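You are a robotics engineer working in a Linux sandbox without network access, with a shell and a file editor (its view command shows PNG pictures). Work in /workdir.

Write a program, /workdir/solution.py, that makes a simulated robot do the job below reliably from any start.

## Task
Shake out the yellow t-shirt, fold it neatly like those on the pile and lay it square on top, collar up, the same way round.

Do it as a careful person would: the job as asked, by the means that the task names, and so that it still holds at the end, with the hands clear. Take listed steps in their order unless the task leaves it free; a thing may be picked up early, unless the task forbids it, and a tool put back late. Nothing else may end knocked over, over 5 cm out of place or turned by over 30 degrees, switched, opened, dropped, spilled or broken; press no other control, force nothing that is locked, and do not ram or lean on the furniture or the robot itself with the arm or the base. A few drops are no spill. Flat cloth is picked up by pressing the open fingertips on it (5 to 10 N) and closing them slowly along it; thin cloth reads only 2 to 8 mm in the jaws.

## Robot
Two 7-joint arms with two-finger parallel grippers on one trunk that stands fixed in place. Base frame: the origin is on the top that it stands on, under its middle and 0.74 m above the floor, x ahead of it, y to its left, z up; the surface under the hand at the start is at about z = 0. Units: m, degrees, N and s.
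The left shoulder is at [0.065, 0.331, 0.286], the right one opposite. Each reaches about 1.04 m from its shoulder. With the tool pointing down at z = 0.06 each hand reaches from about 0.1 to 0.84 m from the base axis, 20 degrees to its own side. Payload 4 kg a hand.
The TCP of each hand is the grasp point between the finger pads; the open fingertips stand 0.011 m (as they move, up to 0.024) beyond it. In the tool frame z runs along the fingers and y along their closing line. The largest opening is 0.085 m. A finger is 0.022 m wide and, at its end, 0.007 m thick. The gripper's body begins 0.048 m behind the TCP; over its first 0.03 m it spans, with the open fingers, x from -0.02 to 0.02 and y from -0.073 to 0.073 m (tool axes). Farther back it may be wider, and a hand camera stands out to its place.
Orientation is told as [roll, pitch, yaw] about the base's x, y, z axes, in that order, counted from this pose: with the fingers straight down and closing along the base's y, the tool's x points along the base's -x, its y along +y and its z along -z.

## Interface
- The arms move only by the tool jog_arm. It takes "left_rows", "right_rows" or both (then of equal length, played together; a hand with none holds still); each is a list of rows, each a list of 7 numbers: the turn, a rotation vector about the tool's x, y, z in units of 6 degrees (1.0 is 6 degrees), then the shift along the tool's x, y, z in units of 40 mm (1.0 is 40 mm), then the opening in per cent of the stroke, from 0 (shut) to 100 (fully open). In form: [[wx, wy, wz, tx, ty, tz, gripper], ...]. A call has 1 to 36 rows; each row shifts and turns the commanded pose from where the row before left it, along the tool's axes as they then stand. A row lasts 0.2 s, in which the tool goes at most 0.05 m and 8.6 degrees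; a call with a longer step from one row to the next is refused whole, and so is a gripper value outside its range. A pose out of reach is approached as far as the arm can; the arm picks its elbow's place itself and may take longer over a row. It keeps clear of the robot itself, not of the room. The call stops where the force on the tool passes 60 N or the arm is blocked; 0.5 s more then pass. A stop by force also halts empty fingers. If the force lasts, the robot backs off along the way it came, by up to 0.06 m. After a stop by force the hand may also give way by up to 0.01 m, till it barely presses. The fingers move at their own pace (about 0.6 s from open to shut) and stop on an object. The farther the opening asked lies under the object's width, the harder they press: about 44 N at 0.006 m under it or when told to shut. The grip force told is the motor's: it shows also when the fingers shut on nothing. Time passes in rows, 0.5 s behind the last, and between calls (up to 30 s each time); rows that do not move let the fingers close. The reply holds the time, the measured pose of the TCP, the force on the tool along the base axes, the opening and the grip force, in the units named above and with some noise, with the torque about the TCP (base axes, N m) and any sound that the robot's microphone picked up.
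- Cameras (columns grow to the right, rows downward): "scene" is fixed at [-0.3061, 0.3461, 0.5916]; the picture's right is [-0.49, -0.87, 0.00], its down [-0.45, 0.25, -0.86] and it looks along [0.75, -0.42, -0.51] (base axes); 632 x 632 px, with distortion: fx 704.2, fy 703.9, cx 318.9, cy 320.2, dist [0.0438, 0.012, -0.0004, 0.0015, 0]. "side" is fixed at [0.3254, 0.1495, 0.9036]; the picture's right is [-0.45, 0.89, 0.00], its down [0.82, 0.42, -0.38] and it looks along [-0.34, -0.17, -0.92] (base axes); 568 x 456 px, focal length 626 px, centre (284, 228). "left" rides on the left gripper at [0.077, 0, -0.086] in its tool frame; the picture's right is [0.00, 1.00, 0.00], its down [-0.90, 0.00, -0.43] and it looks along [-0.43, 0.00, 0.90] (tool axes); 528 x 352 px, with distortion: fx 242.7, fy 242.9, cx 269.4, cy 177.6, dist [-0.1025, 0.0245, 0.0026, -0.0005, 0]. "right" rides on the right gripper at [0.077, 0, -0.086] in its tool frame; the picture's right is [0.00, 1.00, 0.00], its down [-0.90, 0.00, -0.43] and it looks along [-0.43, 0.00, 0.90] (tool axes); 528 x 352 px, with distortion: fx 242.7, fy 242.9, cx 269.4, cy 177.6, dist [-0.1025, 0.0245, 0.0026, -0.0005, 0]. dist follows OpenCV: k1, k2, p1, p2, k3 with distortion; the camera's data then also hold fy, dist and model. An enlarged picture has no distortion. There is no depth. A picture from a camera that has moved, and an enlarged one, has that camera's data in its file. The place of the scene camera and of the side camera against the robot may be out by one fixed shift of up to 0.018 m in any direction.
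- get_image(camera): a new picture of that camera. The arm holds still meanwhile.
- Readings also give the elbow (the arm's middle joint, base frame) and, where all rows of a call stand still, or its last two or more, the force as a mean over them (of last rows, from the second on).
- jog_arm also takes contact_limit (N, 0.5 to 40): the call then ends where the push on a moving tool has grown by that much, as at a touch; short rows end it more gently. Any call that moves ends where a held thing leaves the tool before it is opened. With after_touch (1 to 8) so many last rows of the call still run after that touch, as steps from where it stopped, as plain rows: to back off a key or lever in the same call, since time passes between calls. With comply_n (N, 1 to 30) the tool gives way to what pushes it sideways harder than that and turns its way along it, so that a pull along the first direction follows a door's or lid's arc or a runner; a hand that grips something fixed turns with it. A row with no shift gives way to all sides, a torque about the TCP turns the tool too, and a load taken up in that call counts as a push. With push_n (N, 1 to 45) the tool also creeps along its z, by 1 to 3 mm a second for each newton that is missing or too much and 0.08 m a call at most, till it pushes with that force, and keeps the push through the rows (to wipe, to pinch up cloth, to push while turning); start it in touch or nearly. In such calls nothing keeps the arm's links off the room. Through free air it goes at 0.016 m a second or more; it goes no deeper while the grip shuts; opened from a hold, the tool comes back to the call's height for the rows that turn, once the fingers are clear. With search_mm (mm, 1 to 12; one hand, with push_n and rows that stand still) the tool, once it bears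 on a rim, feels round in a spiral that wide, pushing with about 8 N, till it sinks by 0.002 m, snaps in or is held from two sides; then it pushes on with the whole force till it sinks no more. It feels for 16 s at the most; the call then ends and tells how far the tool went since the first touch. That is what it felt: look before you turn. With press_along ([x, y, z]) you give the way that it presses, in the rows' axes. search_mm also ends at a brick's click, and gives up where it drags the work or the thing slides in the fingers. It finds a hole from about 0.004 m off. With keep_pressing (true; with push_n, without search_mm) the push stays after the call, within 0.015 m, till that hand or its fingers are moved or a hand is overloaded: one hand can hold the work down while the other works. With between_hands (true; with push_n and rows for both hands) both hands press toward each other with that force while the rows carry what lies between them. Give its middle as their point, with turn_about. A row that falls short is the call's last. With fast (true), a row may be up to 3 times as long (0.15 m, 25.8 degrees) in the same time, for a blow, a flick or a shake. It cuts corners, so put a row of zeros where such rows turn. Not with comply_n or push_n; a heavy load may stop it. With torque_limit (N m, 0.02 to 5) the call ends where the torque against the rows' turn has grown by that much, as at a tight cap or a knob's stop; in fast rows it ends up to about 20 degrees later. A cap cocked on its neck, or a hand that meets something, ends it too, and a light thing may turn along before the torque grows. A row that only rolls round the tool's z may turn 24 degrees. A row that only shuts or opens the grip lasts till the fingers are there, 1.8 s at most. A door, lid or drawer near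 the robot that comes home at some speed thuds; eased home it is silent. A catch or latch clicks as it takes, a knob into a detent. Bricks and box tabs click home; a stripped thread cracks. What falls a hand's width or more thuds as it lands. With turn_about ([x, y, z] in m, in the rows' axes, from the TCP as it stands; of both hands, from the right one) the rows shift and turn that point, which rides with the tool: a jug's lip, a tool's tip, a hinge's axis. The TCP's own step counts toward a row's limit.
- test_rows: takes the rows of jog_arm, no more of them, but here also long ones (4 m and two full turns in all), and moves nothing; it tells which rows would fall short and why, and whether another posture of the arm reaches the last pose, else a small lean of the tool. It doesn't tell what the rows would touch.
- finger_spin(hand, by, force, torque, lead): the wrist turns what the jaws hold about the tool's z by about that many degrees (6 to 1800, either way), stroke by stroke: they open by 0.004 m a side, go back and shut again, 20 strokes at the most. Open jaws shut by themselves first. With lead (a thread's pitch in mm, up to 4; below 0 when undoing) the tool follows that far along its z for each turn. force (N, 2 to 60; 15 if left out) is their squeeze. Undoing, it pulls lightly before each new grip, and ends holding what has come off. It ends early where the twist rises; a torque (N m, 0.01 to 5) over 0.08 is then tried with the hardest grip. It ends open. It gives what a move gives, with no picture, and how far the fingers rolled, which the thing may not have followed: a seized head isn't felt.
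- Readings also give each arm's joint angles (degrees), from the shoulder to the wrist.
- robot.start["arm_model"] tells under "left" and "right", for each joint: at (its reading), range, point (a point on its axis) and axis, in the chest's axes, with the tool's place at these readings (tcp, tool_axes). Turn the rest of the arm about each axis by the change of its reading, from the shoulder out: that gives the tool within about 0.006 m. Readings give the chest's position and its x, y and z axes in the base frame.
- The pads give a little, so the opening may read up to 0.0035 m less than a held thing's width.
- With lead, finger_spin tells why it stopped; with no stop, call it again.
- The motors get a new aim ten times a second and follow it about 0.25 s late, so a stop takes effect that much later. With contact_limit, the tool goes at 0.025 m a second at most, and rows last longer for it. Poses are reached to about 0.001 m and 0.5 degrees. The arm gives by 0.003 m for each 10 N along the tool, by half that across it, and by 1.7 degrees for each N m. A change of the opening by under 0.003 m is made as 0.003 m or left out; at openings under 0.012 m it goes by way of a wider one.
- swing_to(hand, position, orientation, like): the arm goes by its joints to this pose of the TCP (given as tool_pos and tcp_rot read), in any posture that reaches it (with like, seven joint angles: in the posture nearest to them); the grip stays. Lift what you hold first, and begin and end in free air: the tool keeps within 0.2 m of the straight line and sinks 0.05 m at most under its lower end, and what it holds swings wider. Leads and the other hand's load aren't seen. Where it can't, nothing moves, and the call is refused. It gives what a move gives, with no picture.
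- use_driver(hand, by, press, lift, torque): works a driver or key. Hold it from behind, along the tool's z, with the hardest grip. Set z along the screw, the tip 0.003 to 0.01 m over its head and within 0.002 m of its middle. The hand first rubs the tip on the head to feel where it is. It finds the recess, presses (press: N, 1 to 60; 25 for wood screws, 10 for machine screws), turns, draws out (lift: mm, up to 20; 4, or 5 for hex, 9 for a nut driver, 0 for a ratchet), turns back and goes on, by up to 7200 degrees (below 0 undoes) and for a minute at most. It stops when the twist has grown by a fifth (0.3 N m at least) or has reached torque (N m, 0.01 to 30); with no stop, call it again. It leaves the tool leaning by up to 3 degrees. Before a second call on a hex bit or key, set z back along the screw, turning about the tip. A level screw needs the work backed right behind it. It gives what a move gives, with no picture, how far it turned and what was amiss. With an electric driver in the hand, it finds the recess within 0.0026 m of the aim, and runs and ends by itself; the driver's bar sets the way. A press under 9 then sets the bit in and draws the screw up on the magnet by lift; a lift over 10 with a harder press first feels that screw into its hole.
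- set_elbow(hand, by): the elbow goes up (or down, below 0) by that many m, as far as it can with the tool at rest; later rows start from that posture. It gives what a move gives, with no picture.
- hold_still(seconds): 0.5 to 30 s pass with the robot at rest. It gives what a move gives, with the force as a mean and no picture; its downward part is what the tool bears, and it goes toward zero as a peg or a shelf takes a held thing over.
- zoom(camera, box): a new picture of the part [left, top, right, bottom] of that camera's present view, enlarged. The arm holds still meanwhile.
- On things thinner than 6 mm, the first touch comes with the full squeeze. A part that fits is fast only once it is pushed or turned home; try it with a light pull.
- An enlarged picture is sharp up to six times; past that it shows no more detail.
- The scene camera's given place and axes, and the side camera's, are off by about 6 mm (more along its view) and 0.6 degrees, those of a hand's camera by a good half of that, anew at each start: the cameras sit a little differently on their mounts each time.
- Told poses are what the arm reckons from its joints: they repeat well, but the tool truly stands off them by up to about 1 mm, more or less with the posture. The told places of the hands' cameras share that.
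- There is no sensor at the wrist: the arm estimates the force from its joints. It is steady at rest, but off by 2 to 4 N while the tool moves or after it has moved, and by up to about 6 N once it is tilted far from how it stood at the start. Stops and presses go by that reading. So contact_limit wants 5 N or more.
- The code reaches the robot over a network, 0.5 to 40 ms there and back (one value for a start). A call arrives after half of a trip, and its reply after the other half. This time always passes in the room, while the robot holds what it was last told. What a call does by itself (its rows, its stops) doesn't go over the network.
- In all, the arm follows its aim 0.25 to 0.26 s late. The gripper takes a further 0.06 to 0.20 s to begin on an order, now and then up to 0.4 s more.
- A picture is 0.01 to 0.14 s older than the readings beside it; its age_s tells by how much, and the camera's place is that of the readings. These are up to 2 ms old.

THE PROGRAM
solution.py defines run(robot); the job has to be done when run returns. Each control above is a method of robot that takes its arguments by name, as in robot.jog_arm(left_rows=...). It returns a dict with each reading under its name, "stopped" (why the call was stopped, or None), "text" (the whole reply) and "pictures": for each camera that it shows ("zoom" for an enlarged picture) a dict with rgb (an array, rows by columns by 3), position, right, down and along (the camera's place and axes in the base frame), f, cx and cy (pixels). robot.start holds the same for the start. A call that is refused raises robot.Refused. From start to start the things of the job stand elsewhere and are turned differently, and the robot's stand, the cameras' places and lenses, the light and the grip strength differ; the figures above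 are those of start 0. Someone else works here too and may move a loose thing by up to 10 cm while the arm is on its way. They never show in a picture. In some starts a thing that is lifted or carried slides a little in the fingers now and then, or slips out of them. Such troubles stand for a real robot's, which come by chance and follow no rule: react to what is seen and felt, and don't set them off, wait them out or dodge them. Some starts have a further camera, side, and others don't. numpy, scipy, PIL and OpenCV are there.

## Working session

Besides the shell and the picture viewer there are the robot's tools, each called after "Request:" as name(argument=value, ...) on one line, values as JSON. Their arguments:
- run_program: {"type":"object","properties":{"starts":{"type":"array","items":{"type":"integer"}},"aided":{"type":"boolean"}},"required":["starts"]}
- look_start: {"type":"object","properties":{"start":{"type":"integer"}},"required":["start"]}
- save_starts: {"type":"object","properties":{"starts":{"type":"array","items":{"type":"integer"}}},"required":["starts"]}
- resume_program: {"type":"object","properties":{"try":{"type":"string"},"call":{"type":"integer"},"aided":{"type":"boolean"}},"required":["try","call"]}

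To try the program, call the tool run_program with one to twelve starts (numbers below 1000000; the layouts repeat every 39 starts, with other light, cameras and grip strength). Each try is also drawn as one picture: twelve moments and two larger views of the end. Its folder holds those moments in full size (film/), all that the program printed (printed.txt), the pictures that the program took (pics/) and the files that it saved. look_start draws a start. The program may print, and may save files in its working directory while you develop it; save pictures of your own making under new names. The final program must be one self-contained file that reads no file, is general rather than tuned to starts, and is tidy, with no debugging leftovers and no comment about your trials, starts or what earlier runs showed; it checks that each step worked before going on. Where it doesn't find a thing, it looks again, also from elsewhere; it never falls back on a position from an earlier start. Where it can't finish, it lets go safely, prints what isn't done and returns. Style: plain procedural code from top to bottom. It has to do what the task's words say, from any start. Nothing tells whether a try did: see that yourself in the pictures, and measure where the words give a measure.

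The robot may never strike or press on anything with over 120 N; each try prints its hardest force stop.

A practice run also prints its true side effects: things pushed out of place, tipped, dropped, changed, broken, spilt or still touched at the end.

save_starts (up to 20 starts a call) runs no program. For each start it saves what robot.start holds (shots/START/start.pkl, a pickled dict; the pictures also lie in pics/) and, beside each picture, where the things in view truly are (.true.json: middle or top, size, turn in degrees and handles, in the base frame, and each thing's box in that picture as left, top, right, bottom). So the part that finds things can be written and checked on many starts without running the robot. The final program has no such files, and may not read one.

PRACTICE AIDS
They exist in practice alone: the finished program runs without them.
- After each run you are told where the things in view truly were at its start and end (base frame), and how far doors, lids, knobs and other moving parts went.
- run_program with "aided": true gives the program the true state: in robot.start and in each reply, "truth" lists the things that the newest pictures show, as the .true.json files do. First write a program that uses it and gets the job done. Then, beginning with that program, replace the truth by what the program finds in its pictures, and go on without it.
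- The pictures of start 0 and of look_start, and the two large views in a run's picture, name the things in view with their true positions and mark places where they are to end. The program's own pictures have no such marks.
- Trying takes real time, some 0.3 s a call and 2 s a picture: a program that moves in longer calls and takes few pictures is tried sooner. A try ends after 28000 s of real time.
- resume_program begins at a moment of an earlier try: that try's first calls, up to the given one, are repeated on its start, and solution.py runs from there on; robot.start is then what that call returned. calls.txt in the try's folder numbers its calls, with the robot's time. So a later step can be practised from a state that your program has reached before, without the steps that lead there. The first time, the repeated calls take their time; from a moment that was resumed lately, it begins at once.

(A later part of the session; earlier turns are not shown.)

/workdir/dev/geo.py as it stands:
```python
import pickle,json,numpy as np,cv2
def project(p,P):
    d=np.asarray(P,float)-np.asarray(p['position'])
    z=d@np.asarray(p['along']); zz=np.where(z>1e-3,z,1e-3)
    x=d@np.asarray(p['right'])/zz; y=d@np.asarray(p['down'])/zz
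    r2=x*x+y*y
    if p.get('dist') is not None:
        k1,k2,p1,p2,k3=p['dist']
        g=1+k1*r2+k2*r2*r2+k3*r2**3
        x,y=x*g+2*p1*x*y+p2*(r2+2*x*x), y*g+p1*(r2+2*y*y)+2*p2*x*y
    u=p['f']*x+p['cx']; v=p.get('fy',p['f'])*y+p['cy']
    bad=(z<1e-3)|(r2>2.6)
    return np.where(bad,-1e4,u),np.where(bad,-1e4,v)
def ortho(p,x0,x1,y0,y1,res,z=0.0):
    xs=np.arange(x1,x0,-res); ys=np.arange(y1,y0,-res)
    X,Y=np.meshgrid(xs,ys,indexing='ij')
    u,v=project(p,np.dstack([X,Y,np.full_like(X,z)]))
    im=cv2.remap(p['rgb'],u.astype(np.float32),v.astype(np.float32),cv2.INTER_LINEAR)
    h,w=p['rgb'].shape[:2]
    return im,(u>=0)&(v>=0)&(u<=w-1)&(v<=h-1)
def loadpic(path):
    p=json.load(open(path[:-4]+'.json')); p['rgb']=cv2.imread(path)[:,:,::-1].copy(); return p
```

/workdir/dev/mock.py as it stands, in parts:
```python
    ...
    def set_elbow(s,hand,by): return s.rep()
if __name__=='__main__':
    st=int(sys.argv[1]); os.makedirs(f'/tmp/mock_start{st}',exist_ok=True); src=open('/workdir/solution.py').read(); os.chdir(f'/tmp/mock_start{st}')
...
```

Request:
run_program(starts=[2,11,19,8,10,13,26,31], aided=true)

```text
start 2: the program ran to its end; ended at 109 s after 47 calls; force stops 0; side effects: none; picture: runs/006_start2/film.png
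truly, at the start (base frame, m): yellow t-shirt middle [0.389, 0.078, 0.03], its own corners (two of the hem, then the upper outer ends) [[0.317, 0.113, 0.002], [0.373, 0.052, 0.005], [0.361, -0.004, 0.001], [0.352, 0.176, 0.001]], the middle of its top edge [0.482, 0.034, 0.009], 18% lying open; folded red t-shirt middle [0.297, -0.37, 0.052], turned -90.0 degrees; folded cream t-shirt middle [0.308, -0.371, 0.031], turned -89.0 degrees; folded green t-shirt middle [0.299, -0.368, 0.01], turned -91.0 degrees
truly, at the end (base frame, m): yellow t-shirt middle [0.237, 0.224, 0.012], its own corners (two of the hem, then the upper outer ends) [[0.457, 0.416, 0.011], [0.22, 0.378, 0.017], [0.216, 0.005, 0.03], [0.208, 0.304, 0.019]], the middle of its top edge [0.258, 0.073, 0.024], 35% lying open
311] 
both up t 95.5 wall 1170
    l [  0.434   0.273   0.511  12.235 -10.221 178.7  ] F [-0.2, -14.5, 0.7] w 0.0053 38.7 q [ 16   1  16  70 -11  96  -1]
    r [   0.419   -0.043    0.506   11.646   11.413 -164.689] F [-1.4, 16.1, -0.3] w 0.0044 40.6 q [ 29  11 -12  60   1  93 -24]
    own [[0.471, 0.319, 0.161], [0.46, 0.314, 0.438], [0.399, -0.045, 0.483], [0.468, 0.267, 0.487]] neck [0.466, 0.026, 0.461] open 0.16 top 0.513
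STOPPED stopped in row 1 (left hand): the force on the tool changed by as much as was asked; the commanded pose now lies on the row's line, as far along as the tool got
stretched t 96.6 wall 1181
    l [  0.434   0.269   0.51   12.001 -10.26  178.518] F [-0.6, -12.6, 0.8] w 0.0053 38.9 q [ 16   1  16  70 -11  97  -1]
    r [   0.416   -0.04     0.505   11.121   11.707 -163.786] F [1.2, 12.7, -0.6] w 0.004 40.7 q [ 29  11 -12  60   1  93 -24]
    own [[0.493, 0.287, 0.161], [0.47, 0.316, 0.442], [0.396, -0.042, 0.483], [0.468, 0.263, 0.487]] neck [0.465, 0.027, 0.458] open 0.14 top 0.513
   gap 0.31557111718279923 -> 0.30934770081576485
shaken t 100.4 wall 1222
    l [  0.434   0.265   0.51    5.885  -0.814 178.864] F [0.0, -12.8, -0.7] w 0.0053 38.8 q [ 20   7  13  61  -2 106  -7]
    r [   0.417   -0.036    0.504    6.056    5.035 -164.099] F [-0.1, 11.2, -1.4] w 0.004 40.8 q [ 33  19 -12  48   4 106 -26]
    own [[0.504, 0.271, 0.164], [0.462, 0.315, 0.441], [0.396, -0.041, 0.484], [0.465, 0.263, 0.483]] neck [0.465, 0.027, 0.454] open 0.14 top 0.512
OFF left [ 0.004  0.007  0.002  0.589 -0.289  1.41 ] 
laid flat t 104.9 wall 1267
    l [  0.194   0.307   0.037 -27.653   6.3   179.928] F [4.1, -14.3, 2.6] w 0.0053 38.5 q [ 18  37  10 138  -7  34  -2]
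    r [   0.193    0.003    0.037    0.477    0.868 -163.796] F [-1.2, 14.2, 1.2] w 0.004 40.6 q [ 60  34 -11 123  16  23 -68]
    own [[0.459, 0.415, 0.011], [0.224, 0.368, 0.026], [0.17, -0.003, 0.02], [0.21, 0.305, 0.009]] neck [0.233, 0.07, 0.028] open 0.32 top 0.042
OFF left [ 0.001 -0.002 -0.006 -0.793  0.708 -0.605] 
OFF right [ 0.003 -0.008 -0.001  0.154 -0.719 -0.7  ] 
look t 108.7 wall 1287
    l [  0.501   0.328   0.444  -0.793   0.708 179.395] F [0.5, 0.0, 0.9] w 0.0847 0.2 q [ 11  19  17  58  -5 104   5]
    r [   0.503   -0.008    0.449    4.954    2.881 -143.83 ] F [1.0, -0.7, -0.3] w 0.0851 0.0 q [ 31  33 -14  36   9 106  -4]
    own [[0.457, 0.416, 0.011], [0.22, 0.378, 0.017], [0.216, 0.005, 0.03], [0.208, 0.304, 0.019]] neck [0.258, 0.073, 0.024] open 0.35 top 0.046

start 11: the program ran to its end; ended at 113 s after 47 calls; force stops 0; side effects: none; picture: runs/006_start11/film.png
truly, at the start (base frame, m): yellow t-shirt middle [0.401, 0.138, 0.03], its own corners (two of the hem, then the upper outer ends) [[0.321, 0.133, 0.002], [0.399, 0.108, 0.005], [0.416, 0.053, 0.001], [0.32, 0.205, 0.001]], the middle of its top edge [0.503, 0.146, 0.009], 18% lying open; folded red t-shirt middle [0.347, -0.32, 0.052], turned -90.0 degrees; folded cream t-shirt middle [0.358, -0.321, 0.031], turned -89.0 degrees; folded green t-shirt middle [0.35, -0.318, 0.01], turned -91.0 degrees
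truly, at the end (base frame, m): yellow t-shirt middle [0.249, 0.215, 0.009], its own corners (two of the hem, then the upper outer ends) [[0.45, 0.054, 0.002], [0.428, 0.36, 0.002], [0.185, 0.443, 0.024], [0.205, -0.028, 0.001]], the middle of its top edge [0.264, 0.204, 0.007], 60% lying open
-12 122  18  23  -4]
    own [[0.405, 0.29, 0.037], [0.301, 0.457, 0.002], [0.445, 0.328, 0.014], [0.234, -0.032, 0.009]] neck [0.411, 0.127, 0.002] open 0.46 top 0.044
both up t 99.4 wall 1074
    l [  0.449   0.419   0.56   14.887   3.514 180.358] F [-0.7, -0.1, -0.8] w 0.0047 25.1 q [  3   6  19  55  -3 104  15]
    r [   0.45    -0.02     0.56    13.815   11.27  -179.616] F [-0.6, 2.7, 0.0] w 0.0039 38.6 q [ 36  20  -4  37   2 106 -39]
    own [[0.441, 0.037, 0.256], [0.449, 0.354, 0.22], [0.471, 0.421, 0.553], [0.433, -0.015, 0.541]] neck [0.467, 0.198, 0.457] open 0.14 top 0.572
STOPPED stopped in row 1 (left hand): the force on the tool changed by as much as was asked; the commanded pose now lies on the row's line, as far along as the tool got
stretched t 100.5 wall 1089
    l [  0.45    0.425   0.56   14.9     3.361 180.145] F [1.1, -2.3, 1.0] w 0.0047 25.3 q [  2   6  20  55  -4 104  16]
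    r [   0.45    -0.026    0.56    13.912   11.371 -179.594] F [-1.1, 2.7, -0.7] w 0.0039 38.6 q [ 35  19  -4  38   2 105 -38]
    own [[0.458, 0.039, 0.26], [0.448, 0.354, 0.224], [0.472, 0.427, 0.553], [0.433, -0.021, 0.541]] neck [0.468, 0.197, 0.464] open 0.13 top 0.572
   gap 0.44000000000000006 -> 0.45160001107174474
shaken t 105.0 wall 1143
    l [  0.45    0.42    0.56   14.399   3.664 180.168] F [-1.1, -2.9, 0.3] w 0.0047 25.3 q [  2   6  19  54  -3 105  15]
    r [   0.451   -0.021    0.56    13.839   10.842 -179.765] F [-1.0, 1.3, 0.6] w 0.0039 38.9 q [ 36  20  -4  37   2 106 -39]
    own [[0.477, 0.041, 0.257], [0.453, 0.357, 0.22], [0.471, 0.422, 0.553], [0.433, -0.016, 0.541]] neck [0.458, 0.196, 0.458] open 0.12 top 0.572
laid flat t 109.3 wall 1189
    l [  0.187   0.425   0.035 -18.971 -12.951 180.423] F [0.3, -1.0, 1.9] w 0.0047 25.3 q [-22  35  18 139 -16  32  54]
    r [   0.19    -0.021    0.036    0.1     -0.    -180.1  ] F [-1.5, 1.9, 0.4] w 0.0039 39.2 q [ 63  33  -6 127   9  20 -76]
    own [[0.451, 0.054, 0.002], [0.428, 0.359, 0.002], [0.202, 0.423, 0.017], [0.169, -0.019, 0.022]] neck [0.261, 0.203, 0.006] open 0.56 top 0.047
look t 113.2 wall 1213
    l [  0.499   0.331   0.45   -0.401   0.299 180.099] F [-0.4, -0.1, -1.5] w 0.0848 0.1 q [  7  19  12  58  -4 104   3]
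    r [   0.5     -0.001    0.45     4.448    3.404 -143.595] F [-0.9, 2.7, 0.2] w 0.0853 0.1 q [ 34  33  -9  35   5 107  -3]
    own [[0.45, 0.054, 0.002], [0.428, 0.36, 0.002], [0.185, 0.443, 0.024], [0.205, -0.028, 0.001]] neck [0.264, 0.204, 0.007] open 0.6 top 0.039

start 19: the program ran to its end; ended at 96 s after 47 calls; force stops 1, the hardest at 60 N; side effects: none; picture: runs/006_start19/film.png
truly, at the start (base frame, m): yellow t-shirt middle [0.366, 0.17, 0.03], its own corners (two of the hem, then the upper outer ends) [[0.286, 0.179, 0.002], [0.358, 0.139, 0.005], [0.366, 0.083, 0.001], [0.298, 0.25, 0.001]], the middle of its top edge [0.467, 0.159, 0.009], 18% lying open; folded red t-shirt middle [0.297, -0.27, 0.052], turned -90.0 degrees; folded cream t-shirt middle [0.308, -0.271, 0.031], turned -89.0 degrees; folded green t-shirt middle [0.3, -0.268, 0.01], turned -91.0 degrees
truly, at the end (base frame, m): yellow t-shirt middle [0.256, 0.254, 0.009], its own corners (two of the hem, then the upper outer ends) [[0.464, 0.127, 0.002], [0.426, 0.437, 0.007], [0.183, 0.468, 0.005], [0.161, 0.033, 0.001]], the middle of its top edge [0.27, 0.233, 0.009], 61% lying open
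commanded pose now lies on the row's line, as far along as the tool got
stretched t 85.7 wall 969
    l [  0.45    0.469   0.559  14.025   4.475 179.865] F [0.8, -6.0, -2.3] w 0.0056 20.3 q [ -9   8  16  52  -4 105  23]
    r [   0.447    0.029    0.561   14.346   14.302 -178.771] F [0.8, 6.4, 0.1] w 0.0043 20.9 q [ 39  23  -8  33   4 104 -43]
    own [[0.436, 0.124, 0.233], [0.42, 0.427, 0.237], [0.48, 0.471, 0.545], [0.412, 0.053, 0.534]] neck [0.456, 0.234, 0.455] open 0.13 top 0.563
   gap 0.43999999999999995 -> 0.44050709415399886
OFF left [0.041 0.001 0.02  0.052 0.669 0.045] rt by 0.011 m and 0.0 degrees)
left joints allow a turn about the tool's z of: [160.0, -200.0]
right joints allow a turn about the tool's z of: [130.0, -210.0]
chest position: [-0.0, -0.0001, 0.2858]
chest axes: [[1.0, 0.0, 0.0], [0.0, 1.0, 0.0], [0.0, 0.0, 1.0]]
stops so far: 1, the hardest at 60 N
OFF right [ 0.032 -0.002  0.014  0.187 -0.305 -0.467] rt by 0.011 m and 0.0 degrees)
left joints allow a turn about the tool's z of: [160.0, -200.0]
right joints allow a turn about the tool's z of: [130.0, -210.0]
chest position: [-0.0, -0.0001, 0.2858]
chest axes: [[1.0, 0.0, 0.0], [0.0, 1.0, 0.0], [0.0, 0.0, 1.0]]
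stops so far: 1, the hardest at 60 N
shaken t 87.6 wall 997
    l [  0.49    0.465   0.579  14.232   5.56  179.911] F [0.5, -6.3, 0.1] w 0.0056 20.6 q [ -9  16  15  38  -5 112  21]
    r [   0.479    0.032    0.576   14.759   13.393 -179.239] F [1.0, 5.1, -0.7] w 0.0043 20.5 q [ 40  35  -6   7   5 118 -40]
    own [[0.49, 0.127, 0.245], [0.473, 0.431, 0.253], [0.52, 0.467, 0.565], [0.445, 0.056, 0.548]] neck [0.494, 0.235, 0.468] open 0.13 top 0.583
laid flat t 92.1 wall 1059
    l [  0.19    0.468   0.035 -11.817 -12.301 179.886] F [1.4, -6.9, -1.8] w 0.0056 20.6 q [-37  33  13 138 -13  28  62]
    r [   0.195    0.038    0.036    0.499    0.302 -179.799] F [1.4, 4.4, 2.7] w 0.0043 20.6 q [ 67  36  -4 117   6  26 -76]
    own [[0.462, 0.127, 0.004], [0.428, 0.435, 0.005], [0.211, 0.464, 0.01], [0.153, 0.055, 0.013]] neck [0.265, 0.239, 0.009] open 0.57 top 0.039
look t 96.0 wall 1087
    l [  0.5     0.334   0.448  -0.101   0.4   180.1  ] F [-1.5, 0.5, -0.1] w 0.0853 0.1 q [  0  19   0  58   0 104   0]
    r [   0.501   -0.004    0.45     4.981    3.013 -143.925] F [-0.3, 0.6, -0.8] w 0.0853 0.1 q [ 34  33  -7  36   5 106  -2]
    own [[0.464, 0.127, 0.002], [0.426, 0.437, 0.007], [0.183, 0.468, 0.005], [0.161, 0.033, 0.001]] neck [0.27, 0.233, 0.009] open 0.61 top 0.05

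start 8: the program ran to its end; ended at 98 s after 47 calls; force stops 1, the hardest at 60 N; side effects: none; picture: runs/006_start8/film.png
truly, at the start (base frame, m): yellow t-shirt middle [0.394, 0.146, 0.03], its own corners (two of the hem, then the upper outer ends) [[0.322, 0.181, 0.002], [0.378, 0.12, 0.005], [0.366, 0.064, 0.001], [0.358, 0.244, 0.001]], the middle of its top edge [0.487, 0.102, 0.009], 18% lying open; folded red t-shirt middle [0.297, -0.32, 0.052], turned -90.0 degrees
truly, at the end (base frame, m): yellow t-shirt middle [0.265, 0.201, 0.008], its own corners (two of the hem, then the upper outer ends) [[0.459, 0.355, 0.002], [0.457, 0.047, 0.002], [0.198, -0.057, 0.007], [0.189, 0.456, 0.018]], the middle of its top edge [0.267, 0.202, 0.006], 61% lying open
gs are from after the stop); the commanded pose is now the measured one
OFF left [-0.002 -0.025 -0.016 -0.101 -2.261 -0.635] 
OFF right [-0.013  0.014 -0.019 -1.559  1.217  6.647] 
both up t 82.2 wall 898
    l [  0.448   0.395   0.544  14.514   1.111 179.365] F [-1.3, 0.8, 1.1] w 0.0037 38.7 q [  1   4  14  60  -3 102  12]
    r [   0.437   -0.006    0.541   12.532   12.418 -173.353] F [0.3, 1.3, 1.0] w 0.0037 13.7 q [ 35  18  -8  44   2 101 -35]
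    own [[0.433, 0.339, 0.147], [0.481, 0.022, 0.189], [0.423, -0.005, 0.528], [0.468, 0.395, 0.534]] neck [0.431, 0.184, 0.379] open 0.17 top 0.547
STOPPED stopped in row 2 (left hand): the force on the tool changed by as much as was asked; the commanded pose now lies on the row's line, as far along as the tool got
stretched t 85.2 wall 930
    l [  0.451   0.447   0.542  12.346   2.887 179.234] F [0.6, -2.3, 1.4] w 0.0037 38.9 q [ -4   8  17  56  -4 104  21]
    r [   0.435   -0.056    0.541   11.532    9.117 -173.144] F [1.1, 2.5, -0.8] w 0.0039 14.3 q [ 31  15  -7  47   2 103 -30]
    own [[0.456, 0.349, 0.176], [0.435, 0.024, 0.215], [0.421, -0.056, 0.528], [0.471, 0.448, 0.532]] neck [0.465, 0.194, 0.439] open 0.13 top 0.546
   gap 0.40113484017222933 -> 0.50373852344247
shaken t 89.1 wall 980
    l [  0.449   0.442   0.542  11.445   3.324 179.349] F [0.1, -2.6, 1.7] w 0.0037 39.0 q [ -4   8  16  55  -3 105  19]
    r [   0.435   -0.052    0.541   11.239    8.352 -173.347] F [0.1, 2.6, 0.6] w 0.0037 14.1 q [ 32  16  -7  45   3 105 -31]
    own [[0.396, 0.348, 0.175], [0.412, 0.023, 0.214], [0.421, -0.051, 0.528], [0.47, 0.443, 0.532]] neck [0.457, 0.193, 0.431] open 0.19 top 0.546
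laid flat t 93.5 wall 1033
    l [  0.189   0.448   0.035 -15.029 -13.08  179.162] F [-0.4, -3.2, 2.1] w 0.0037 39.2 q [-30  34  16 138 -15  30  61]
    r [   0.19    -0.046    0.035    0.111   -0.088 -173.5  ] F [1.1, 1.5, 0.7] w 0.0037 14.0 q [ 61  32  -6 131  12  18 -70]
    own [[0.459, 0.355, 0.002], [0.457, 0.046, 0.002], [0.175, -0.047, 0.024], [0.203, 0.443, 0.017]] neck [0.267, 0.201, 0.006] open 0.58 top 0.043
look t 98.1 wall 1060
    l [  0.499   0.33    0.45   -0.101   0.2   180.2  ] F [-1.9, -1.3, -0.7] w 0.0851 0.1 q [  4  18   6  58  -2 104   2]
    r [   0.501   -0.001    0.449    4.77     3.641 -143.595] F [0.4, 0.1, 0.8] w 0.0851 0.0 q [ 33  33 -10  36   6 106  -3]
    own [[0.459, 0.355, 0.002], [0.457, 0.047, 0.002], [0.198, -0.057, 0.007], [0.189, 0.456, 0.018]] neck [0.267, 0.202, 0.006] open 0.61 top 0.042

start 10: the program ran to its end; ended at 110 s after 47 calls; force stops 0; side effects: none; picture: runs/006_start10/film.png
truly, at the start (base frame, m): yellow t-shirt middle [0.314, 0.099, 0.03], its own corners (two of the hem, then the upper outer ends) [[0.236, 0.117, 0.002], [0.304, 0.07, 0.005], [0.306, 0.013, 0.001], [0.256, 0.186, 0.001]], the middle of its top edge [0.414, 0.078, 0.009], 18% lying open; folded red t-shirt middle [0.297, -0.37, 0.052], turned -90.0 degrees; folded cream t-shirt middle [0.308, -0.371, 0.031], turned -89.0 degrees; folded green t-shirt middle [0.299, -0.368, 0.01], turned -91.0 degrees
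truly, at the end (base frame, m): yellow t-shirt middle [0.558, 0.122, 0.009], its own corners (two of the hem, then the upper outer ends) [[0.35, -0.014, 0.002], [0.395, 0.327, 0.002], [0.615, 0.353, 0.001], [0.567, -0.087, 0.011]], the middle of its top edge [0.53, 0.122, 0.006], 58% lying open
  -8 134  19  14   1]
    own [[0.526, 0.004, 0.002], [0.491, 0.331, 0.005], [0.227, 0.373, 0.001], [0.233, -0.111, 0.016]] neck [0.34, 0.135, 0.002] open 0.61 top 0.034
both up t 95.1 wall 1035
    l [  0.451   0.368   0.559  13.812   2.303 179.79 ] F [0.1, -1.4, -0.6] w 0.0043 9.2 q [  0   6   6  55   0 106   6]
    r [   0.45    -0.07     0.559   13.951    9.63  -179.903] F [-2.4, 1.4, -0.7] w 0.0043 34.1 q [ 29  15  -8  44   3 104 -35]
    own [[0.509, -0.009, 0.256], [0.504, 0.321, 0.256], [0.44, 0.37, 0.529], [0.429, -0.066, 0.546]] neck [0.483, 0.148, 0.442] open 0.16 top 0.572
STOPPED stopped in row 1 (right hand): the force on the tool changed by as much as was asked; the commanded pose now lies on the row's line, as far along as the tool got
stretched t 96.9 wall 1055
    l [  0.451   0.387   0.559  14.026   2.43  179.519] F [-1.1, -4.3, -1.1] w 0.0036 33.7 q [ -2   6   7  54  -1 105  10]
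    r [   0.449   -0.089    0.56    13.775    9.246 -179.472] F [-1.5, 3.7, 0.3] w 0.0043 34.2 q [ 26  14  -8  45   2 104 -32]
    own [[0.495, -0.001, 0.273], [0.494, 0.317, 0.272], [0.441, 0.389, 0.529], [0.429, -0.085, 0.547]] neck [0.464, 0.151, 0.466] open 0.14 top 0.573
   gap 0.43999999999999995 -> 0.47610303506699053
shaken t 101.0 wall 1102
    l [  0.451   0.382   0.559  13.804   2.351 179.99 ] F [-1.0, -2.8, -1.1] w 0.0036 34.3 q [ -2   6   7  54   0 106   8]
    r [   0.45    -0.086    0.559   13.562    8.421 -180.08 ] F [-2.6, 2.8, 0.0] w 0.0043 33.4 q [ 28  15  -7  44   3 106 -34]
    own [[0.513, -0.006, 0.27], [0.516, 0.317, 0.269], [0.441, 0.385, 0.529], [0.429, -0.081, 0.546]] neck [0.453, 0.151, 0.463] open 0.17 top 0.572
laid flat t 105.9 wall 1147
    l [  0.589   0.387   0.035  -0.101   0.3   180.1  ] F [-1.5, -3.9, 0.0] w 0.0036 33.5 q [-4 48  3 88 -3 45  8]
    r [   0.592   -0.086    0.036    0.       0.2   -180.1  ] F [-2.6, 3.9, 0.7] w 0.0043 33.5 q [ 22  53  -5  75   5  52 -28]
    own [[0.369, -0.008, 0.002], [0.369, 0.327, 0.002], [0.572, 0.388, 0.008], [0.569, -0.084, 0.028]] neck [0.536, 0.153, 0.006] open 0.57 top 0.046
look t 109.8 wall 1166
    l [  0.501   0.332   0.448  -0.205   0.398 180.699] F [-0.4, 0.1, 0.4] w 0.0851 0.1 q [  2  19   3  58  -1 104   0]
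    r [   0.503   -0.004    0.449    5.036    3.275 -144.116] F [-1.0, 0.2, 0.4] w 0.0851 0.0 q [ 32  33 -14  35   9 106  -4]
    own [[0.35, -0.014, 0.002], [0.395, 0.327, 0.002], [0.615, 0.353, 0.001], [0.567, -0.087, 0.011]] neck [0.53, 0.122, 0.006] open 0.58 top 0.047

start 13: the program ran to its end; ended at 105 s after 47 calls; force stops 0; side effects: none; picture: runs/006_start13/film.png
truly, at the start (base frame, m): yellow t-shirt middle [0.367, 0.113, 0.03], its own corners (two of the hem, then the upper outer ends) [[0.294, 0.145, 0.002], [0.352, 0.087, 0.005], [0.343, 0.031, 0.001], [0.326, 0.21, 0.001]], the middle of its top edge [0.462, 0.074, 0.009], 18% lying open; folded red t-shirt middle [0.347, -0.32, 0.052], turned -90.0 degrees; folded cream t-shirt middle [0.358, -0.321, 0.031], turned -89.0 degrees; folded green t-shirt middle [0.35, -0.318, 0.01], turned -91.0 degrees
truly, at the end (base frame, m): yellow t-shirt middle [0.526, 0.165, 0.009], its own corners (two of the hem, then the upper outer ends) [[0.387, -0.008, 0.002], [0.36, 0.323, 0.008], [0.555, 0.408, 0.006], [0.589, -0.051, 0.011]], the middle of its top edge [0.549, 0.172, 0.003], 62% lying open
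 q [ 48  35 -12 126  20  20  -3]
    own [[0.5, -0.006, 0.002], [0.503, 0.326, 0.002], [0.246, 0.424, 0.011], [0.246, -0.067, 0.009]] neck [0.321, 0.189, 0.006] open 0.59 top 0.042
both up t 90.0 wall 983
    l [  0.45    0.418   0.561  14.612   3.31  179.936] F [-0.3, -1.4, -0.2] w 0.004 33.7 q [ -3   6  12  54  -2 105  14]
    r [   0.452   -0.02     0.56    13.62    11.069 -179.66 ] F [-0.8, 3.0, 0.6] w 0.0056 21.5 q [ 36  20  -5  36   2 106 -39]
    own [[0.489, -0.008, 0.258], [0.457, 0.321, 0.217], [0.472, 0.418, 0.55], [0.433, -0.025, 0.534]] neck [0.472, 0.192, 0.47] open 0.13 top 0.579
STOPPED stopped in row 1 (left hand): the force on the tool changed by as much as was asked; the commanded pose now lies on the row's line, as far along as the tool got
stretched t 91.5 wall 1005
    l [  0.45    0.429   0.561  14.7     3.361 180.139] F [0.0, -4.0, 0.5] w 0.004 33.9 q [ -5   6  13  54  -3 105  16]
    r [   0.45    -0.03     0.559   13.727   10.886 -179.177] F [0.0, 4.5, 0.5] w 0.0059 22.1 q [ 35  19  -6  39   2 105 -38]
    own [[0.468, -0.005, 0.257], [0.446, 0.326, 0.225], [0.472, 0.43, 0.55], [0.432, -0.035, 0.533]] neck [0.479, 0.193, 0.481] open 0.14 top 0.577
   gap 0.44000000000000006 -> 0.45860039249874174
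shaken t 96.8 wall 1083
    l [  0.449   0.424   0.56   14.305   3.841 180.089] F [-1.3, -3.2, 0.1] w 0.004 34.1 q [ -4   6  12  54  -2 105  15]
    r [   0.451   -0.025    0.559   14.333   10.841 -179.716] F [-0.2, 5.9, -1.3] w 0.0059 21.6 q [ 35  19  -5  39   3 104 -39]
    own [[0.473, -0.007, 0.259], [0.444, 0.324, 0.222], [0.471, 0.425, 0.549], [0.433, -0.03, 0.533]] neck [0.464, 0.191, 0.474] open 0.13 top 0.577
laid flat t 101.5 wall 1143
    l [  0.588   0.428   0.034  -0.3     0.1   180.   ] F [-0.3, -3.3, 1.9] w 0.004 33.7 q [-7 48  7 86 -7 46 16]
    r [   0.592   -0.026    0.038    0.398    0.501 -179.798] F [-0.6, 4.8, 1.2] w 0.0059 21.4 q [ 28  56  -4  68   4  56 -32]
    own [[0.388, -0.005, 0.002], [0.343, 0.323, 0.009], [0.606, 0.428, 0.019], [0.57, -0.035, 0.018]] neck [0.552, 0.194, 0.002] open 0.56 top 0.052
look t 105.4 wall 1168
    l [  0.5     0.333   0.448  -0.498   0.502 179.798] F [1.1, 0.6, -0.6] w 0.0853 0.1 q [  5  19   8  58  -2 104   3]
    r [   0.502   -0.003    0.45     4.929    3.594 -143.9  ] F [-2.2, 0.0, 1.3] w 0.0853 0.1 q [ 32  33 -12  36   7 106  -3]
    own [[0.387, -0.008, 0.002], [0.36, 0.323, 0.008], [0.555, 0.408, 0.006], [0.589, -0.051, 0.011]] neck [0.549, 0.172, 0.003] open 0.62 top 0.039

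start 26: the program ran to its end; ended at 99 s after 47 calls; force stops 2, the hardest at 60 N; side effects: none; picture: runs/006_start26/film.png
truly, at the start (base frame, m): yellow t-shirt middle [0.298, 0.184, 0.03], its own corners (two of the hem, then the upper outer ends) [[0.218, 0.194, 0.002], [0.29, 0.154, 0.005], [0.296, 0.097, 0.001], [0.231, 0.265, 0.001]], the middle of its top edge [0.399, 0.172, 0.009], 18% lying open; folded red t-shirt middle [0.297, -0.32, 0.052], turned -90.0 degrees; folded cream t-shirt middle [0.308, -0.321, 0.031], turned -89.0 degrees; folded green t-shirt middle [0.3, -0.318, 0.01], turned -91.0 degrees
truly, at the end (base frame, m): yellow t-shirt middle [0.513, 0.251, 0.009], its own corners (two of the hem, then the upper outer ends) [[0.344, 0.086, 0.002], [0.332, 0.4, 0.002], [0.575, 0.434, 0.016], [0.608, -0.008, 0.01]], the middle of its top edge [0.541, 0.253, 0.023], 63% lying open
0.438, 0.008], [0.635, 0.076, 0.016]] neck [0.57, 0.33, 0.002] open 0.25 top 0.063
OFF left [ 0.006 -0.004 -0.007 -1.102 -0.362 -0.133] 
both up t 84.0 wall 1095
    l [  0.456   0.416   0.553  13.514   3.011 179.867] F [1.0, -4.0, -1.6] w 0.0051 31.9 q [ -4   7  11  54  -2 105  14]
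    r [   0.453   -0.017    0.562   13.362   11.124 -179.878] F [0.5, 5.5, -1.0] w 0.0041 31.3 q [ 38  21   1  34  -1 108 -38]
    own [[0.464, 0.078, 0.208], [0.431, 0.398, 0.223], [0.443, 0.418, 0.523], [0.436, -0.013, 0.548]] neck [0.427, 0.221, 0.496] open 0.16 top 0.562
STOPPED stopped in row 1 (left hand): the force on the tool changed by as much as was asked; the commanded pose now lies on the row's line, as far along as the tool got
stretched t 85.4 wall 1111
    l [  0.455   0.423   0.554  13.623   2.66  179.634] F [0.6, -6.2, -2.2] w 0.0051 32.0 q [ -5   8  11  54  -3 105  16]
    r [   0.452   -0.025    0.563   13.402   11.193 -179.568] F [1.5, 5.9, -1.2] w 0.0041 31.7 q [ 38  20   1  36  -1 107 -37]
    own [[0.475, 0.074, 0.212], [0.438, 0.395, 0.225], [0.443, 0.423, 0.524], [0.435, -0.021, 0.549]] neck [0.42, 0.219, 0.538] open 0.16 top 0.573
   gap 0.43643854091956635 -> 0.4479093881579175
shaken t 90.9 wall 1163
    l [  0.455   0.419   0.554  13.813   3.414 179.924] F [0.3, -5.5, -1.3] w 0.0051 31.6 q [ -4   7  10  54  -2 104  14]
    r [   0.452   -0.021    0.563   14.995   11.443 -179.965] F [0.1, 5.5, -0.8] w 0.0041 31.9 q [ 39  19   1  38   0 104 -38]
    own [[0.477, 0.076, 0.209], [0.442, 0.396, 0.223], [0.443, 0.42, 0.523], [0.436, -0.017, 0.548]] neck [0.42, 0.219, 0.535] open 0.16 top 0.57
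OFF left [ 0.002  0.008  0.    -0.1    0.1    0.166] 
laid flat t 95.7 wall 1206
    l [  0.592   0.427   0.035  -0.1     0.1   179.8  ] F [0.6, -6.2, 1.3] w 0.0051 31.1 q [-7 49  6 86 -6 46 15]
    r [   0.593   -0.021    0.038    0.201    0.4   -180.099] F [0.0, 6.8, 0.5] w 0.0041 31.9 q [ 31  56   2  67  -2  57 -29]
    own [[0.344, 0.086, 0.002], [0.333, 0.398, 0.005], [0.573, 0.427, 0.01], [0.573, -0.02, 0.028]] neck [0.58, 0.22, 0.05] open 0.62 top 0.077
look t 98.9 wall 1223
    l [  0.499   0.328   0.447   0.395   0.902 180.303] F [1.4, 1.0, -0.3] w 0.0853 0.0 q [  4  18   6  59  -1 103   1]
    r [   0.502   -0.005    0.449    5.214    2.874 -143.441] F [0.7, 0.0, -0.3] w 0.0853 0.0 q [ 34  32  -6  36   4 106  -1]
    own [[0.344, 0.086, 0.002], [0.332, 0.4, 0.002], [0.575, 0.434, 0.016], [0.608, -0.008, 0.01]] neck [0.541, 0.253, 0.023] open 0.63 top 0.054

start 31: the program ran to its end; ended at 104 s after 47 calls; force stops 0; side effects: none; picture: runs/006_start31/film.png
truly, at the start (base frame, m): yellow t-shirt middle [0.378, 0.132, 0.03], its own corners (two of the hem, then the upper outer ends) [[0.299, 0.145, 0.002], [0.37, 0.102, 0.005], [0.375, 0.046, 0.001], [0.315, 0.215, 0.001]], the middle of its top edge [0.479, 0.117, 0.009], 18% lying open; folded red t-shirt middle [0.297, -0.37, 0.052], turned -90.0 degrees
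truly, at the end (base frame, m): yellow t-shirt middle [0.538, 0.135, 0.008], its own corners (two of the hem, then the upper outer ends) [[0.405, -0.048, 0.003], [0.402, 0.295, 0.012], [0.615, 0.399, 0.015], [0.578, -0.091, 0.014]], the middle of its top edge [0.526, 0.144, 0.006], 57% lying open
3  32  -4 137   9  11  18]
    own [[0.565, -0.02, 0.002], [0.497, 0.327, 0.002], [0.262, 0.333, 0.015], [0.247, -0.148, 0.021]] neck [0.204, 0.088, 0.002] open 0.69 top 0.031
both up t 88.6 wall 923
    l [  0.45    0.368   0.559  13.608   1.823 179.827] F [-2.5, 0.7, -0.2] w 0.0032 25.4 q [  0   6   6  54   0 106   7]
    r [   0.45    -0.07     0.559   13.722    9.376 -179.756] F [-1.0, 0.7, -1.3] w 0.0049 25.6 q [ 33  16  -1  43   0 105 -33]
    own [[0.505, -0.024, 0.233], [0.492, 0.322, 0.243], [0.438, 0.37, 0.543], [0.432, -0.069, 0.548]] neck [0.44, 0.144, 0.438] open 0.18 top 0.563
STOPPED stopped in row 1 (left hand): the force on the tool changed by as much as was asked; the commanded pose now lies on the row's line, as far along as the tool got
stretched t 90.1 wall 949
    l [  0.45    0.384   0.559  14.108   2.326 179.897] F [-0.8, 0.4, 1.2] w 0.0032 25.9 q [ -2   6   7  55  -1 105   9]
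    r [   0.451   -0.085    0.56    13.857    8.924 -179.996] F [-0.6, 1.2, 0.0] w 0.0049 25.7 q [ 31  14  -1  44   0 105 -32]
    own [[0.497, -0.043, 0.235], [0.488, 0.301, 0.23], [0.438, 0.385, 0.544], [0.432, -0.085, 0.549]] neck [0.463, 0.143, 0.458] open 0.14 top 0.564
   gap 0.43999999999999995 -> 0.4696005217203235
shaken t 94.2 wall 1013
    l [  0.449   0.379   0.56   13.605   1.746 179.915] F [-3.9, 1.5, -0.8] w 0.0032 25.8 q [ -2   6   7  54  -1 106   8]
    r [   0.45    -0.081    0.56    14.234    9.35  -179.814] F [-2.8, 1.0, -0.2] w 0.0049 25.4 q [ 32  14  -1  45   0 104 -32]
    own [[0.478, -0.044, 0.231], [0.465, 0.295, 0.224], [0.437, 0.38, 0.544], [0.432, -0.08, 0.549]] neck [0.472, 0.143, 0.45] open 0.14 top 0.564
laid flat t 99.8 wall 1088
    l [  0.589   0.381   0.036  -0.      0.    180.   ] F [-1.7, 1.4, -0.9] w 0.0032 25.9 q [-4 48  3 88 -3 45  8]
    r [   0.591   -0.08     0.035    0.2      0.1   -179.9  ] F [-1.3, 1.2, -0.1] w 0.0049 26.0 q [ 25  53   0  74   0  52 -25]
    own [[0.405, -0.048, 0.003], [0.402, 0.294, 0.012], [0.574, 0.382, 0.024], [0.571, -0.08, 0.029]] neck [0.527, 0.144, 0.006] open 0.54 top 0.04
look t 103.7 wall 1115
    l [  0.5     0.331   0.45   -0.1    -0.    180.   ] F [-1.0, 1.3, -0.9] w 0.0853 0.0 q [  2  19   3  57  -1 104   1]
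    r [   0.5     -0.001    0.45     4.811    3.751 -142.995] F [-0.7, -0.8, -0.2] w 0.0853 0.0 q [ 34  33  -8  36   5 106  -2]
    own [[0.405, -0.048, 0.003], [0.402, 0.295, 0.012], [0.615, 0.399, 0.015], [0.578, -0.091, 0.014]] neck [0.526, 0.144, 0.006] open 0.57 top 0.041
```

```bash
cd /workdir; ls runs/006_start11/pics/*.png | xargs -n1 basename | tr '\n' ' '; cat > dev/o2.py <<'E'
import sys,glob; sys.path.insert(0,'dev')
from geo import *
def clear(p):
    h,w=p['rgb'].shape[:2]; m=np.zeros((h,w),np.uint8); m[:205]=1; m[:310,200:340]=1; return m
def mosaic(files,box,res):
    acc=None
    for f in files:
        p=loadpic(f); im,ok=ortho(p,*box,res)
        q=dict(p); q['rgb']=clear(p); ok=ok&(ortho(q,*box,res)[0]>0)
        hsv=cv2.cvtColor(im,cv2.COLOR_RGB2HSV); y=(hsv[...,0]>10)&(hsv[...,0]<36)&(hsv[...,1]>140)
        if acc is None: acc=np.zeros_like(im); have=np.zeros(ok.shape,bool); hy=have.copy()
        m=ok&(~have|(y&~hy)); acc[m]=im[m]; have|=ok; hy|=ok&y
    return acc
if __name__=='__main__':
    rows=[]
    for grp in ([2,11,19,8],[10,13,26,31]):
      for k in (-3,-1):
        r=[]
        for s in grp:
            L=sorted(glob.glob(f'runs/006_start{s}/pics/*_left.png')); R=sorted(glob.glob(f'runs/006_start{s}/pics/*_right.png'))
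            im=mosaic([L[k],R[k]],(0.05,0.72,-0.25,0.65),0.002); im=np.clip(im*1.3,0,255).astype(np.uint8)
            cv2.putText(im,str(s),(5,25),0,0.8,(255,0,255),2); r.append(im)
        rows.append(np.hstack(r))
    cv2.imwrite('v/a.png',np.vstack(rows)[:,:,::-1])
E
python3 dev/o2.py
```

```text
000_left.png 000_right.png 000_scene.png 000_side.png 012_left.png 013_right.png 020_left.png 021_scene.png 023_left.png 024_right.png 033_left.png 034_right.png 035_scene.png 039_left.png 040_right.png 041_scene.png 051_left.png 052_right.png 053_scene.png 057_left.png 058_right.png 059_scene.png 
```

View /workdir/v/a.png

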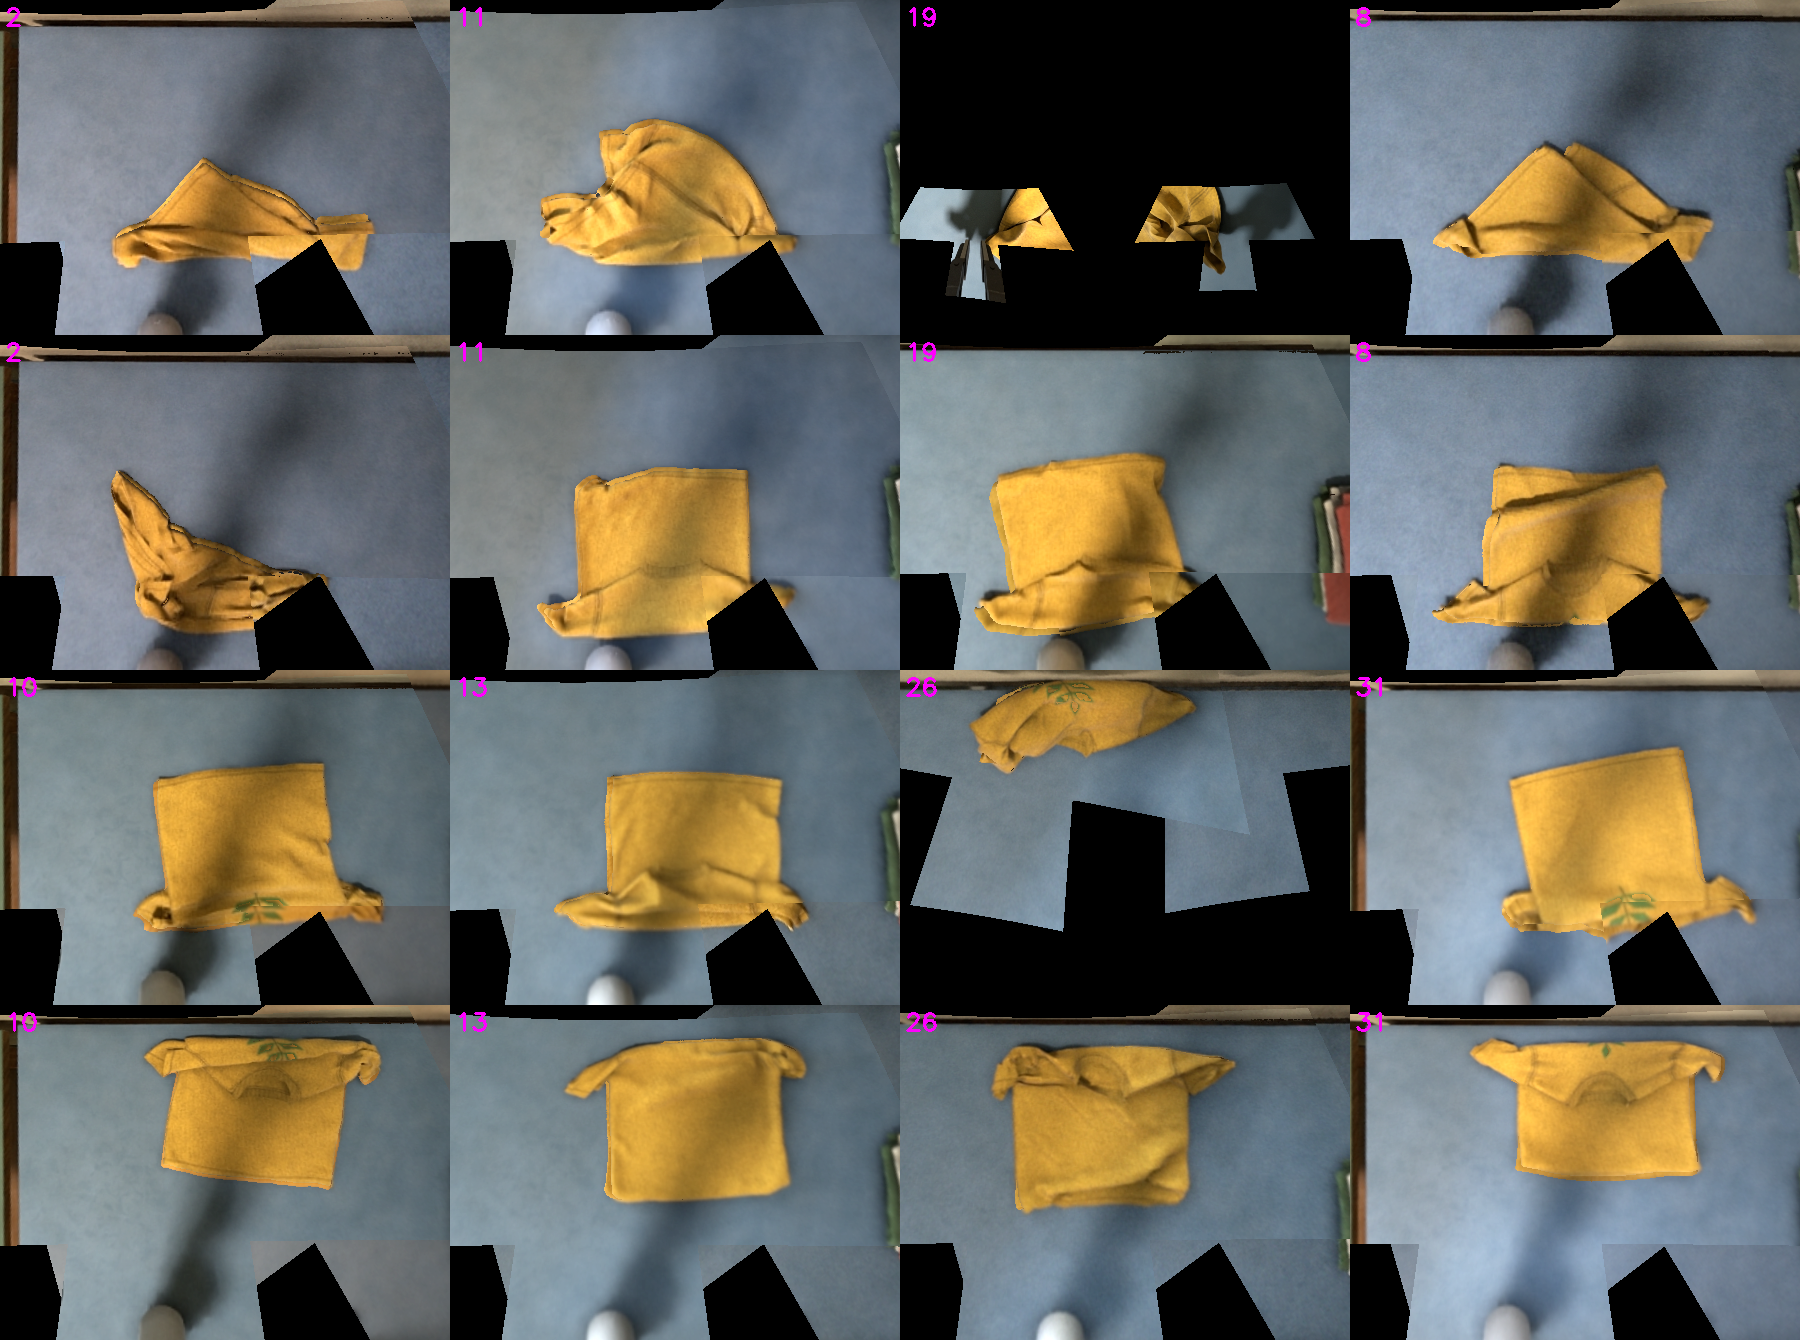

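```bash
cd /workdir; awk '{printf "%s:%s(%.1f) ", $1,substr($4,1,5),$2-p; p=$2}' runs/006_start31/calls.txt | sed 's/[0-9]*:get_i([0-9.]*) //g'; echo; for s in 2 11 19 8 10 13 26 31; do echo "== $s"; grep -a "gap\|STOPPED.*60\|STOPPED.*pass\|STOPPED.*block" runs/006_start$s/printed.txt | cut -c1-150; done; grep -a -A2 "^laid2\|^look" runs/006_start{8,10}/printed.txt -A3 | grep -a own | cut -c1-220; grep -a -h -A1 "^pinched" runs/006_start*/printed.txt | grep -a " w " | sed 's/.*F/F/;s/ q.*//' | tr '\n' ';'
```

```text
1:swing(7.5) 2:swing(8.0) 3:jog_a(1.2) 4:jog_a(7.3) 5:jog_a(2.9) 6:jog_a(3.2) 7:jog_a(3.6) 10:jog_a(2.9) 11:jog_a(3.5) 12:jog_a(5.1) 13:jog_a(1.6) 16:jog_a(4.5) 19:jog_a(2.5) 20:jog_a(3.2) 21:jog_a(3.6) 22:jog_a(1.4) 23:jog_a(0.8) 24:jog_a(4.3) 28:jog_a(3.4) 29:jog_a(4.4) 33:jog_a(3.0) 34:jog_a(3.3) 35:jog_a(3.9) 36:jog_a(3.2) 37:jog_a(1.5) 38:jog_a(0.9) 39:jog_a(3.2) 43:jog_a(5.5) 44:jog_a(3.9) 
== 2
   gap 0.5110254494641143 -> 0.504355767291304
STOPPED stopped in row 16 (left hand): the arm was blocked; the commanded pose is now the measured one
   gap 0.31557111718279923 -> 0.30934770081576485
== 11
STOPPED stopped in row 18 (left hand): the arm was blocked; the commanded pose is now the measured one
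   gap 0.4527809624973205 -> 0.44558377439040575
   gap 0.44000000000000006 -> 0.45160001107174474
== 19
   gap 0.5165111905854509 -> 0.5117264210493728
STOPPED stopped in row 2 (left hand): the force on the tool passed its limit at 60 N (the readings are from after the stop); the commanded pose is now
   gap 0.43999999999999995 -> 0.44050709415399886
== 8
   gap 0.5232074923010946 -> 0.5219259047029569
STOPPED stopped in row 14 (right hand): the force on the tool passed its limit at 60 N (the readings are from after the stop); the commanded pose is n
   gap 0.40113484017222933 -> 0.50373852344247
== 10
   gap 0.5070043490937726 -> 0.49392843611195336
   gap 0.43999999999999995 -> 0.47610303506699053
== 13
   gap 0.5130148243472112 -> 0.5038369279836483
   gap 0.44000000000000006 -> 0.45860039249874174
== 26
STOPPED stopped in row 16 (left hand): the arm was blocked; the commanded pose is now the measured one
   gap 0.4050656860312905 -> 0.39614599581467436
STOPPED stopped in row 3 (left hand): the force on the tool passed its limit at 60 N (the readings are from after the stop); the commanded pose is now
STOPPED stopped in row 8 (left hand): the force on the tool passed its limit at 60 N (the readings are from after the stop); the commanded pose is now
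STOPPED stopped in row 3 (right hand): the arm was blocked (hand on something outside); the commanded pose is now the measured one
   gap 0.43643854091956635 -> 0.4479093881579175
== 31
   gap 0.5059158131547185 -> 0.5328041384974407
   gap 0.43999999999999995 -> 0.4696005217203235
runs/006_start8/printed.txt-    own [[0.413, 0.043, 0.002], [0.49, -0.079, 0.002], [0.38, -0.205, 0.29], [0.352, -0.176, 0.022]] neck [0.391, -0.21, 0.263] open 0.19 top 0.306
runs/006_start8/printed.txt-    own [[0.24, 0.479, 0.005], [0.434, 0.267, 0.009], [0.277, -0.057, 0.008], [0.43, 0.196, 0.001]] neck [0.268, -0.007, 0.01] open 0.41 top 0.042
runs/006_start8/printed.txt-    own [[0.459, 0.355, 0.002], [0.457, 0.047, 0.002], [0.198, -0.057, 0.007], [0.189, 0.456, 0.018]] neck [0.267, 0.202, 0.006] open 0.61 top 0.042
runs/006_start10/printed.txt-    own [[0.404, -0.137, 0.005], [0.479, -0.027, 0.002], [0.354, -0.003, 0.001], [0.386, -0.205, 0.284]] neck [0.441, -0.222, 0.062] open 0.23 top 0.308
runs/006_start10/printed.txt-    own [[0.526, 0.004, 0.002], [0.491, 0.331, 0.005], [0.234, 0.374, 0.001], [0.236, -0.111, 0.012]] neck [0.34, 0.135, 0.002] open 0.63 top 0.034
runs/006_start10/printed.txt-    own [[0.35, -0.014, 0.002], [0.395, 0.327, 0.002], [0.615, 0.353, 0.001], [0.567, -0.087, 0.011]] neck [0.53, 0.122, 0.006] open 0.58 top 0.047
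F [-0.2, 0.0, 5.9] w 0.0043 34.0;F [-1.1, -0.5, 11.0] w 0.0056 21.2;F [-2.1, -0.5, 14.5] w 0.0043 9.6;F [1.0, -0.5, 3.3] w 0.0036 38.4;F [-1.8, 0.5, 13.2] w 0.0047 39.0;F [1.1, -1.5, 6.9] w 0.0047 24.9;F [-0.3, 3.7, 4.8] w 0.0056 21.1;F [-1.7, 0.5, 6.3] w 0.004 34.4;F [-1.3, 0.2, 4.5] w 0.0043 20.4;F [0.6, -0.7, 3.9] w 0.0056 15.3;F [1.2, -0.5, 5.3] w 0.0048 20.6;F [2.2, -1.4, 11.0] w 0.0052 21.1;F [-1.8, -2.7, 10.3] w 0.0092 40.7;F [2.0, -0.3, 7.8] w 0.0068 4.6;F [-1.1, -0.8, 13.3] w 0.0079 5.6;F [2.8, 0.0, 6.3] w 0.0041 31.6;F [1.9, 2.0, 11.1] w 0.0084 26.0;F [-2.9, 0.2, 16.6] w 0.0089 6.2;F [-1.1, -1.0, 3.1] w 0.0049 26.0;F [1.4, 0.9, 4.5] w 0.0073 14.9;F [0.7, 1.1, 4.2] w 0.0032 26.1;F [-0.3, 0.5, 6.9] w 0.006 26.2;F [-0.4, -1.1, 6.6] w 0.0037 25.9;F [0.2, -0.3, 8.4] w 0.0037 38.8;
```

```bash
cd /workdir; cat > dev/o3.py <<'E'
import sys,glob; sys.path.insert(0,'dev')
from o2 import *
r=[]
for s,k,box in [(31,-1,(0.3,0.72,-0.15,0.5)),(8,-3,(0.12,0.54,-0.12,0.53))]:
    L=sorted(glob.glob(f'runs/006_start{s}/pics/*_left.png')); R=sorted(glob.glob(f'runs/006_start{s}/pics/*_right.png'))
    im=mosaic([L[k],R[k]],box,0.001); r.append(np.clip(im*1.2,0,255).astype(np.uint8)[:419,:649])
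a=np.hstack(r)
ims=[cv2.resize(cv2.imread(f)[:,:,::-1],(432,288)) for f in ['runs/006_start8/pics/023_left.png','runs/006_start10/pics/023_left.png','runs/006_start8/pics/013_right.png']]
b=np.hstack(ims); b=np.pad(b,((0,0),(0,a.shape[1]-b.shape[1]),(0,0)))
ims=[cv2.resize(cv2.imread(f)[:,:,::-1],(432,288)) for f in ['runs/006_start8/pics/051_left.png','runs/006_start8/pics/052_right.png','runs/006_start11/pics/052_right.png']]
c=np.hstack(ims); c=np.pad(c,((0,0),(0,a.shape[1]-c.shape[1]),(0,0)))
cv2.imwrite('v/a.png',np.vstack([a,b,c])[:,:,::-1])
E
python3 dev/o3.py
```

```text
(no output)
```

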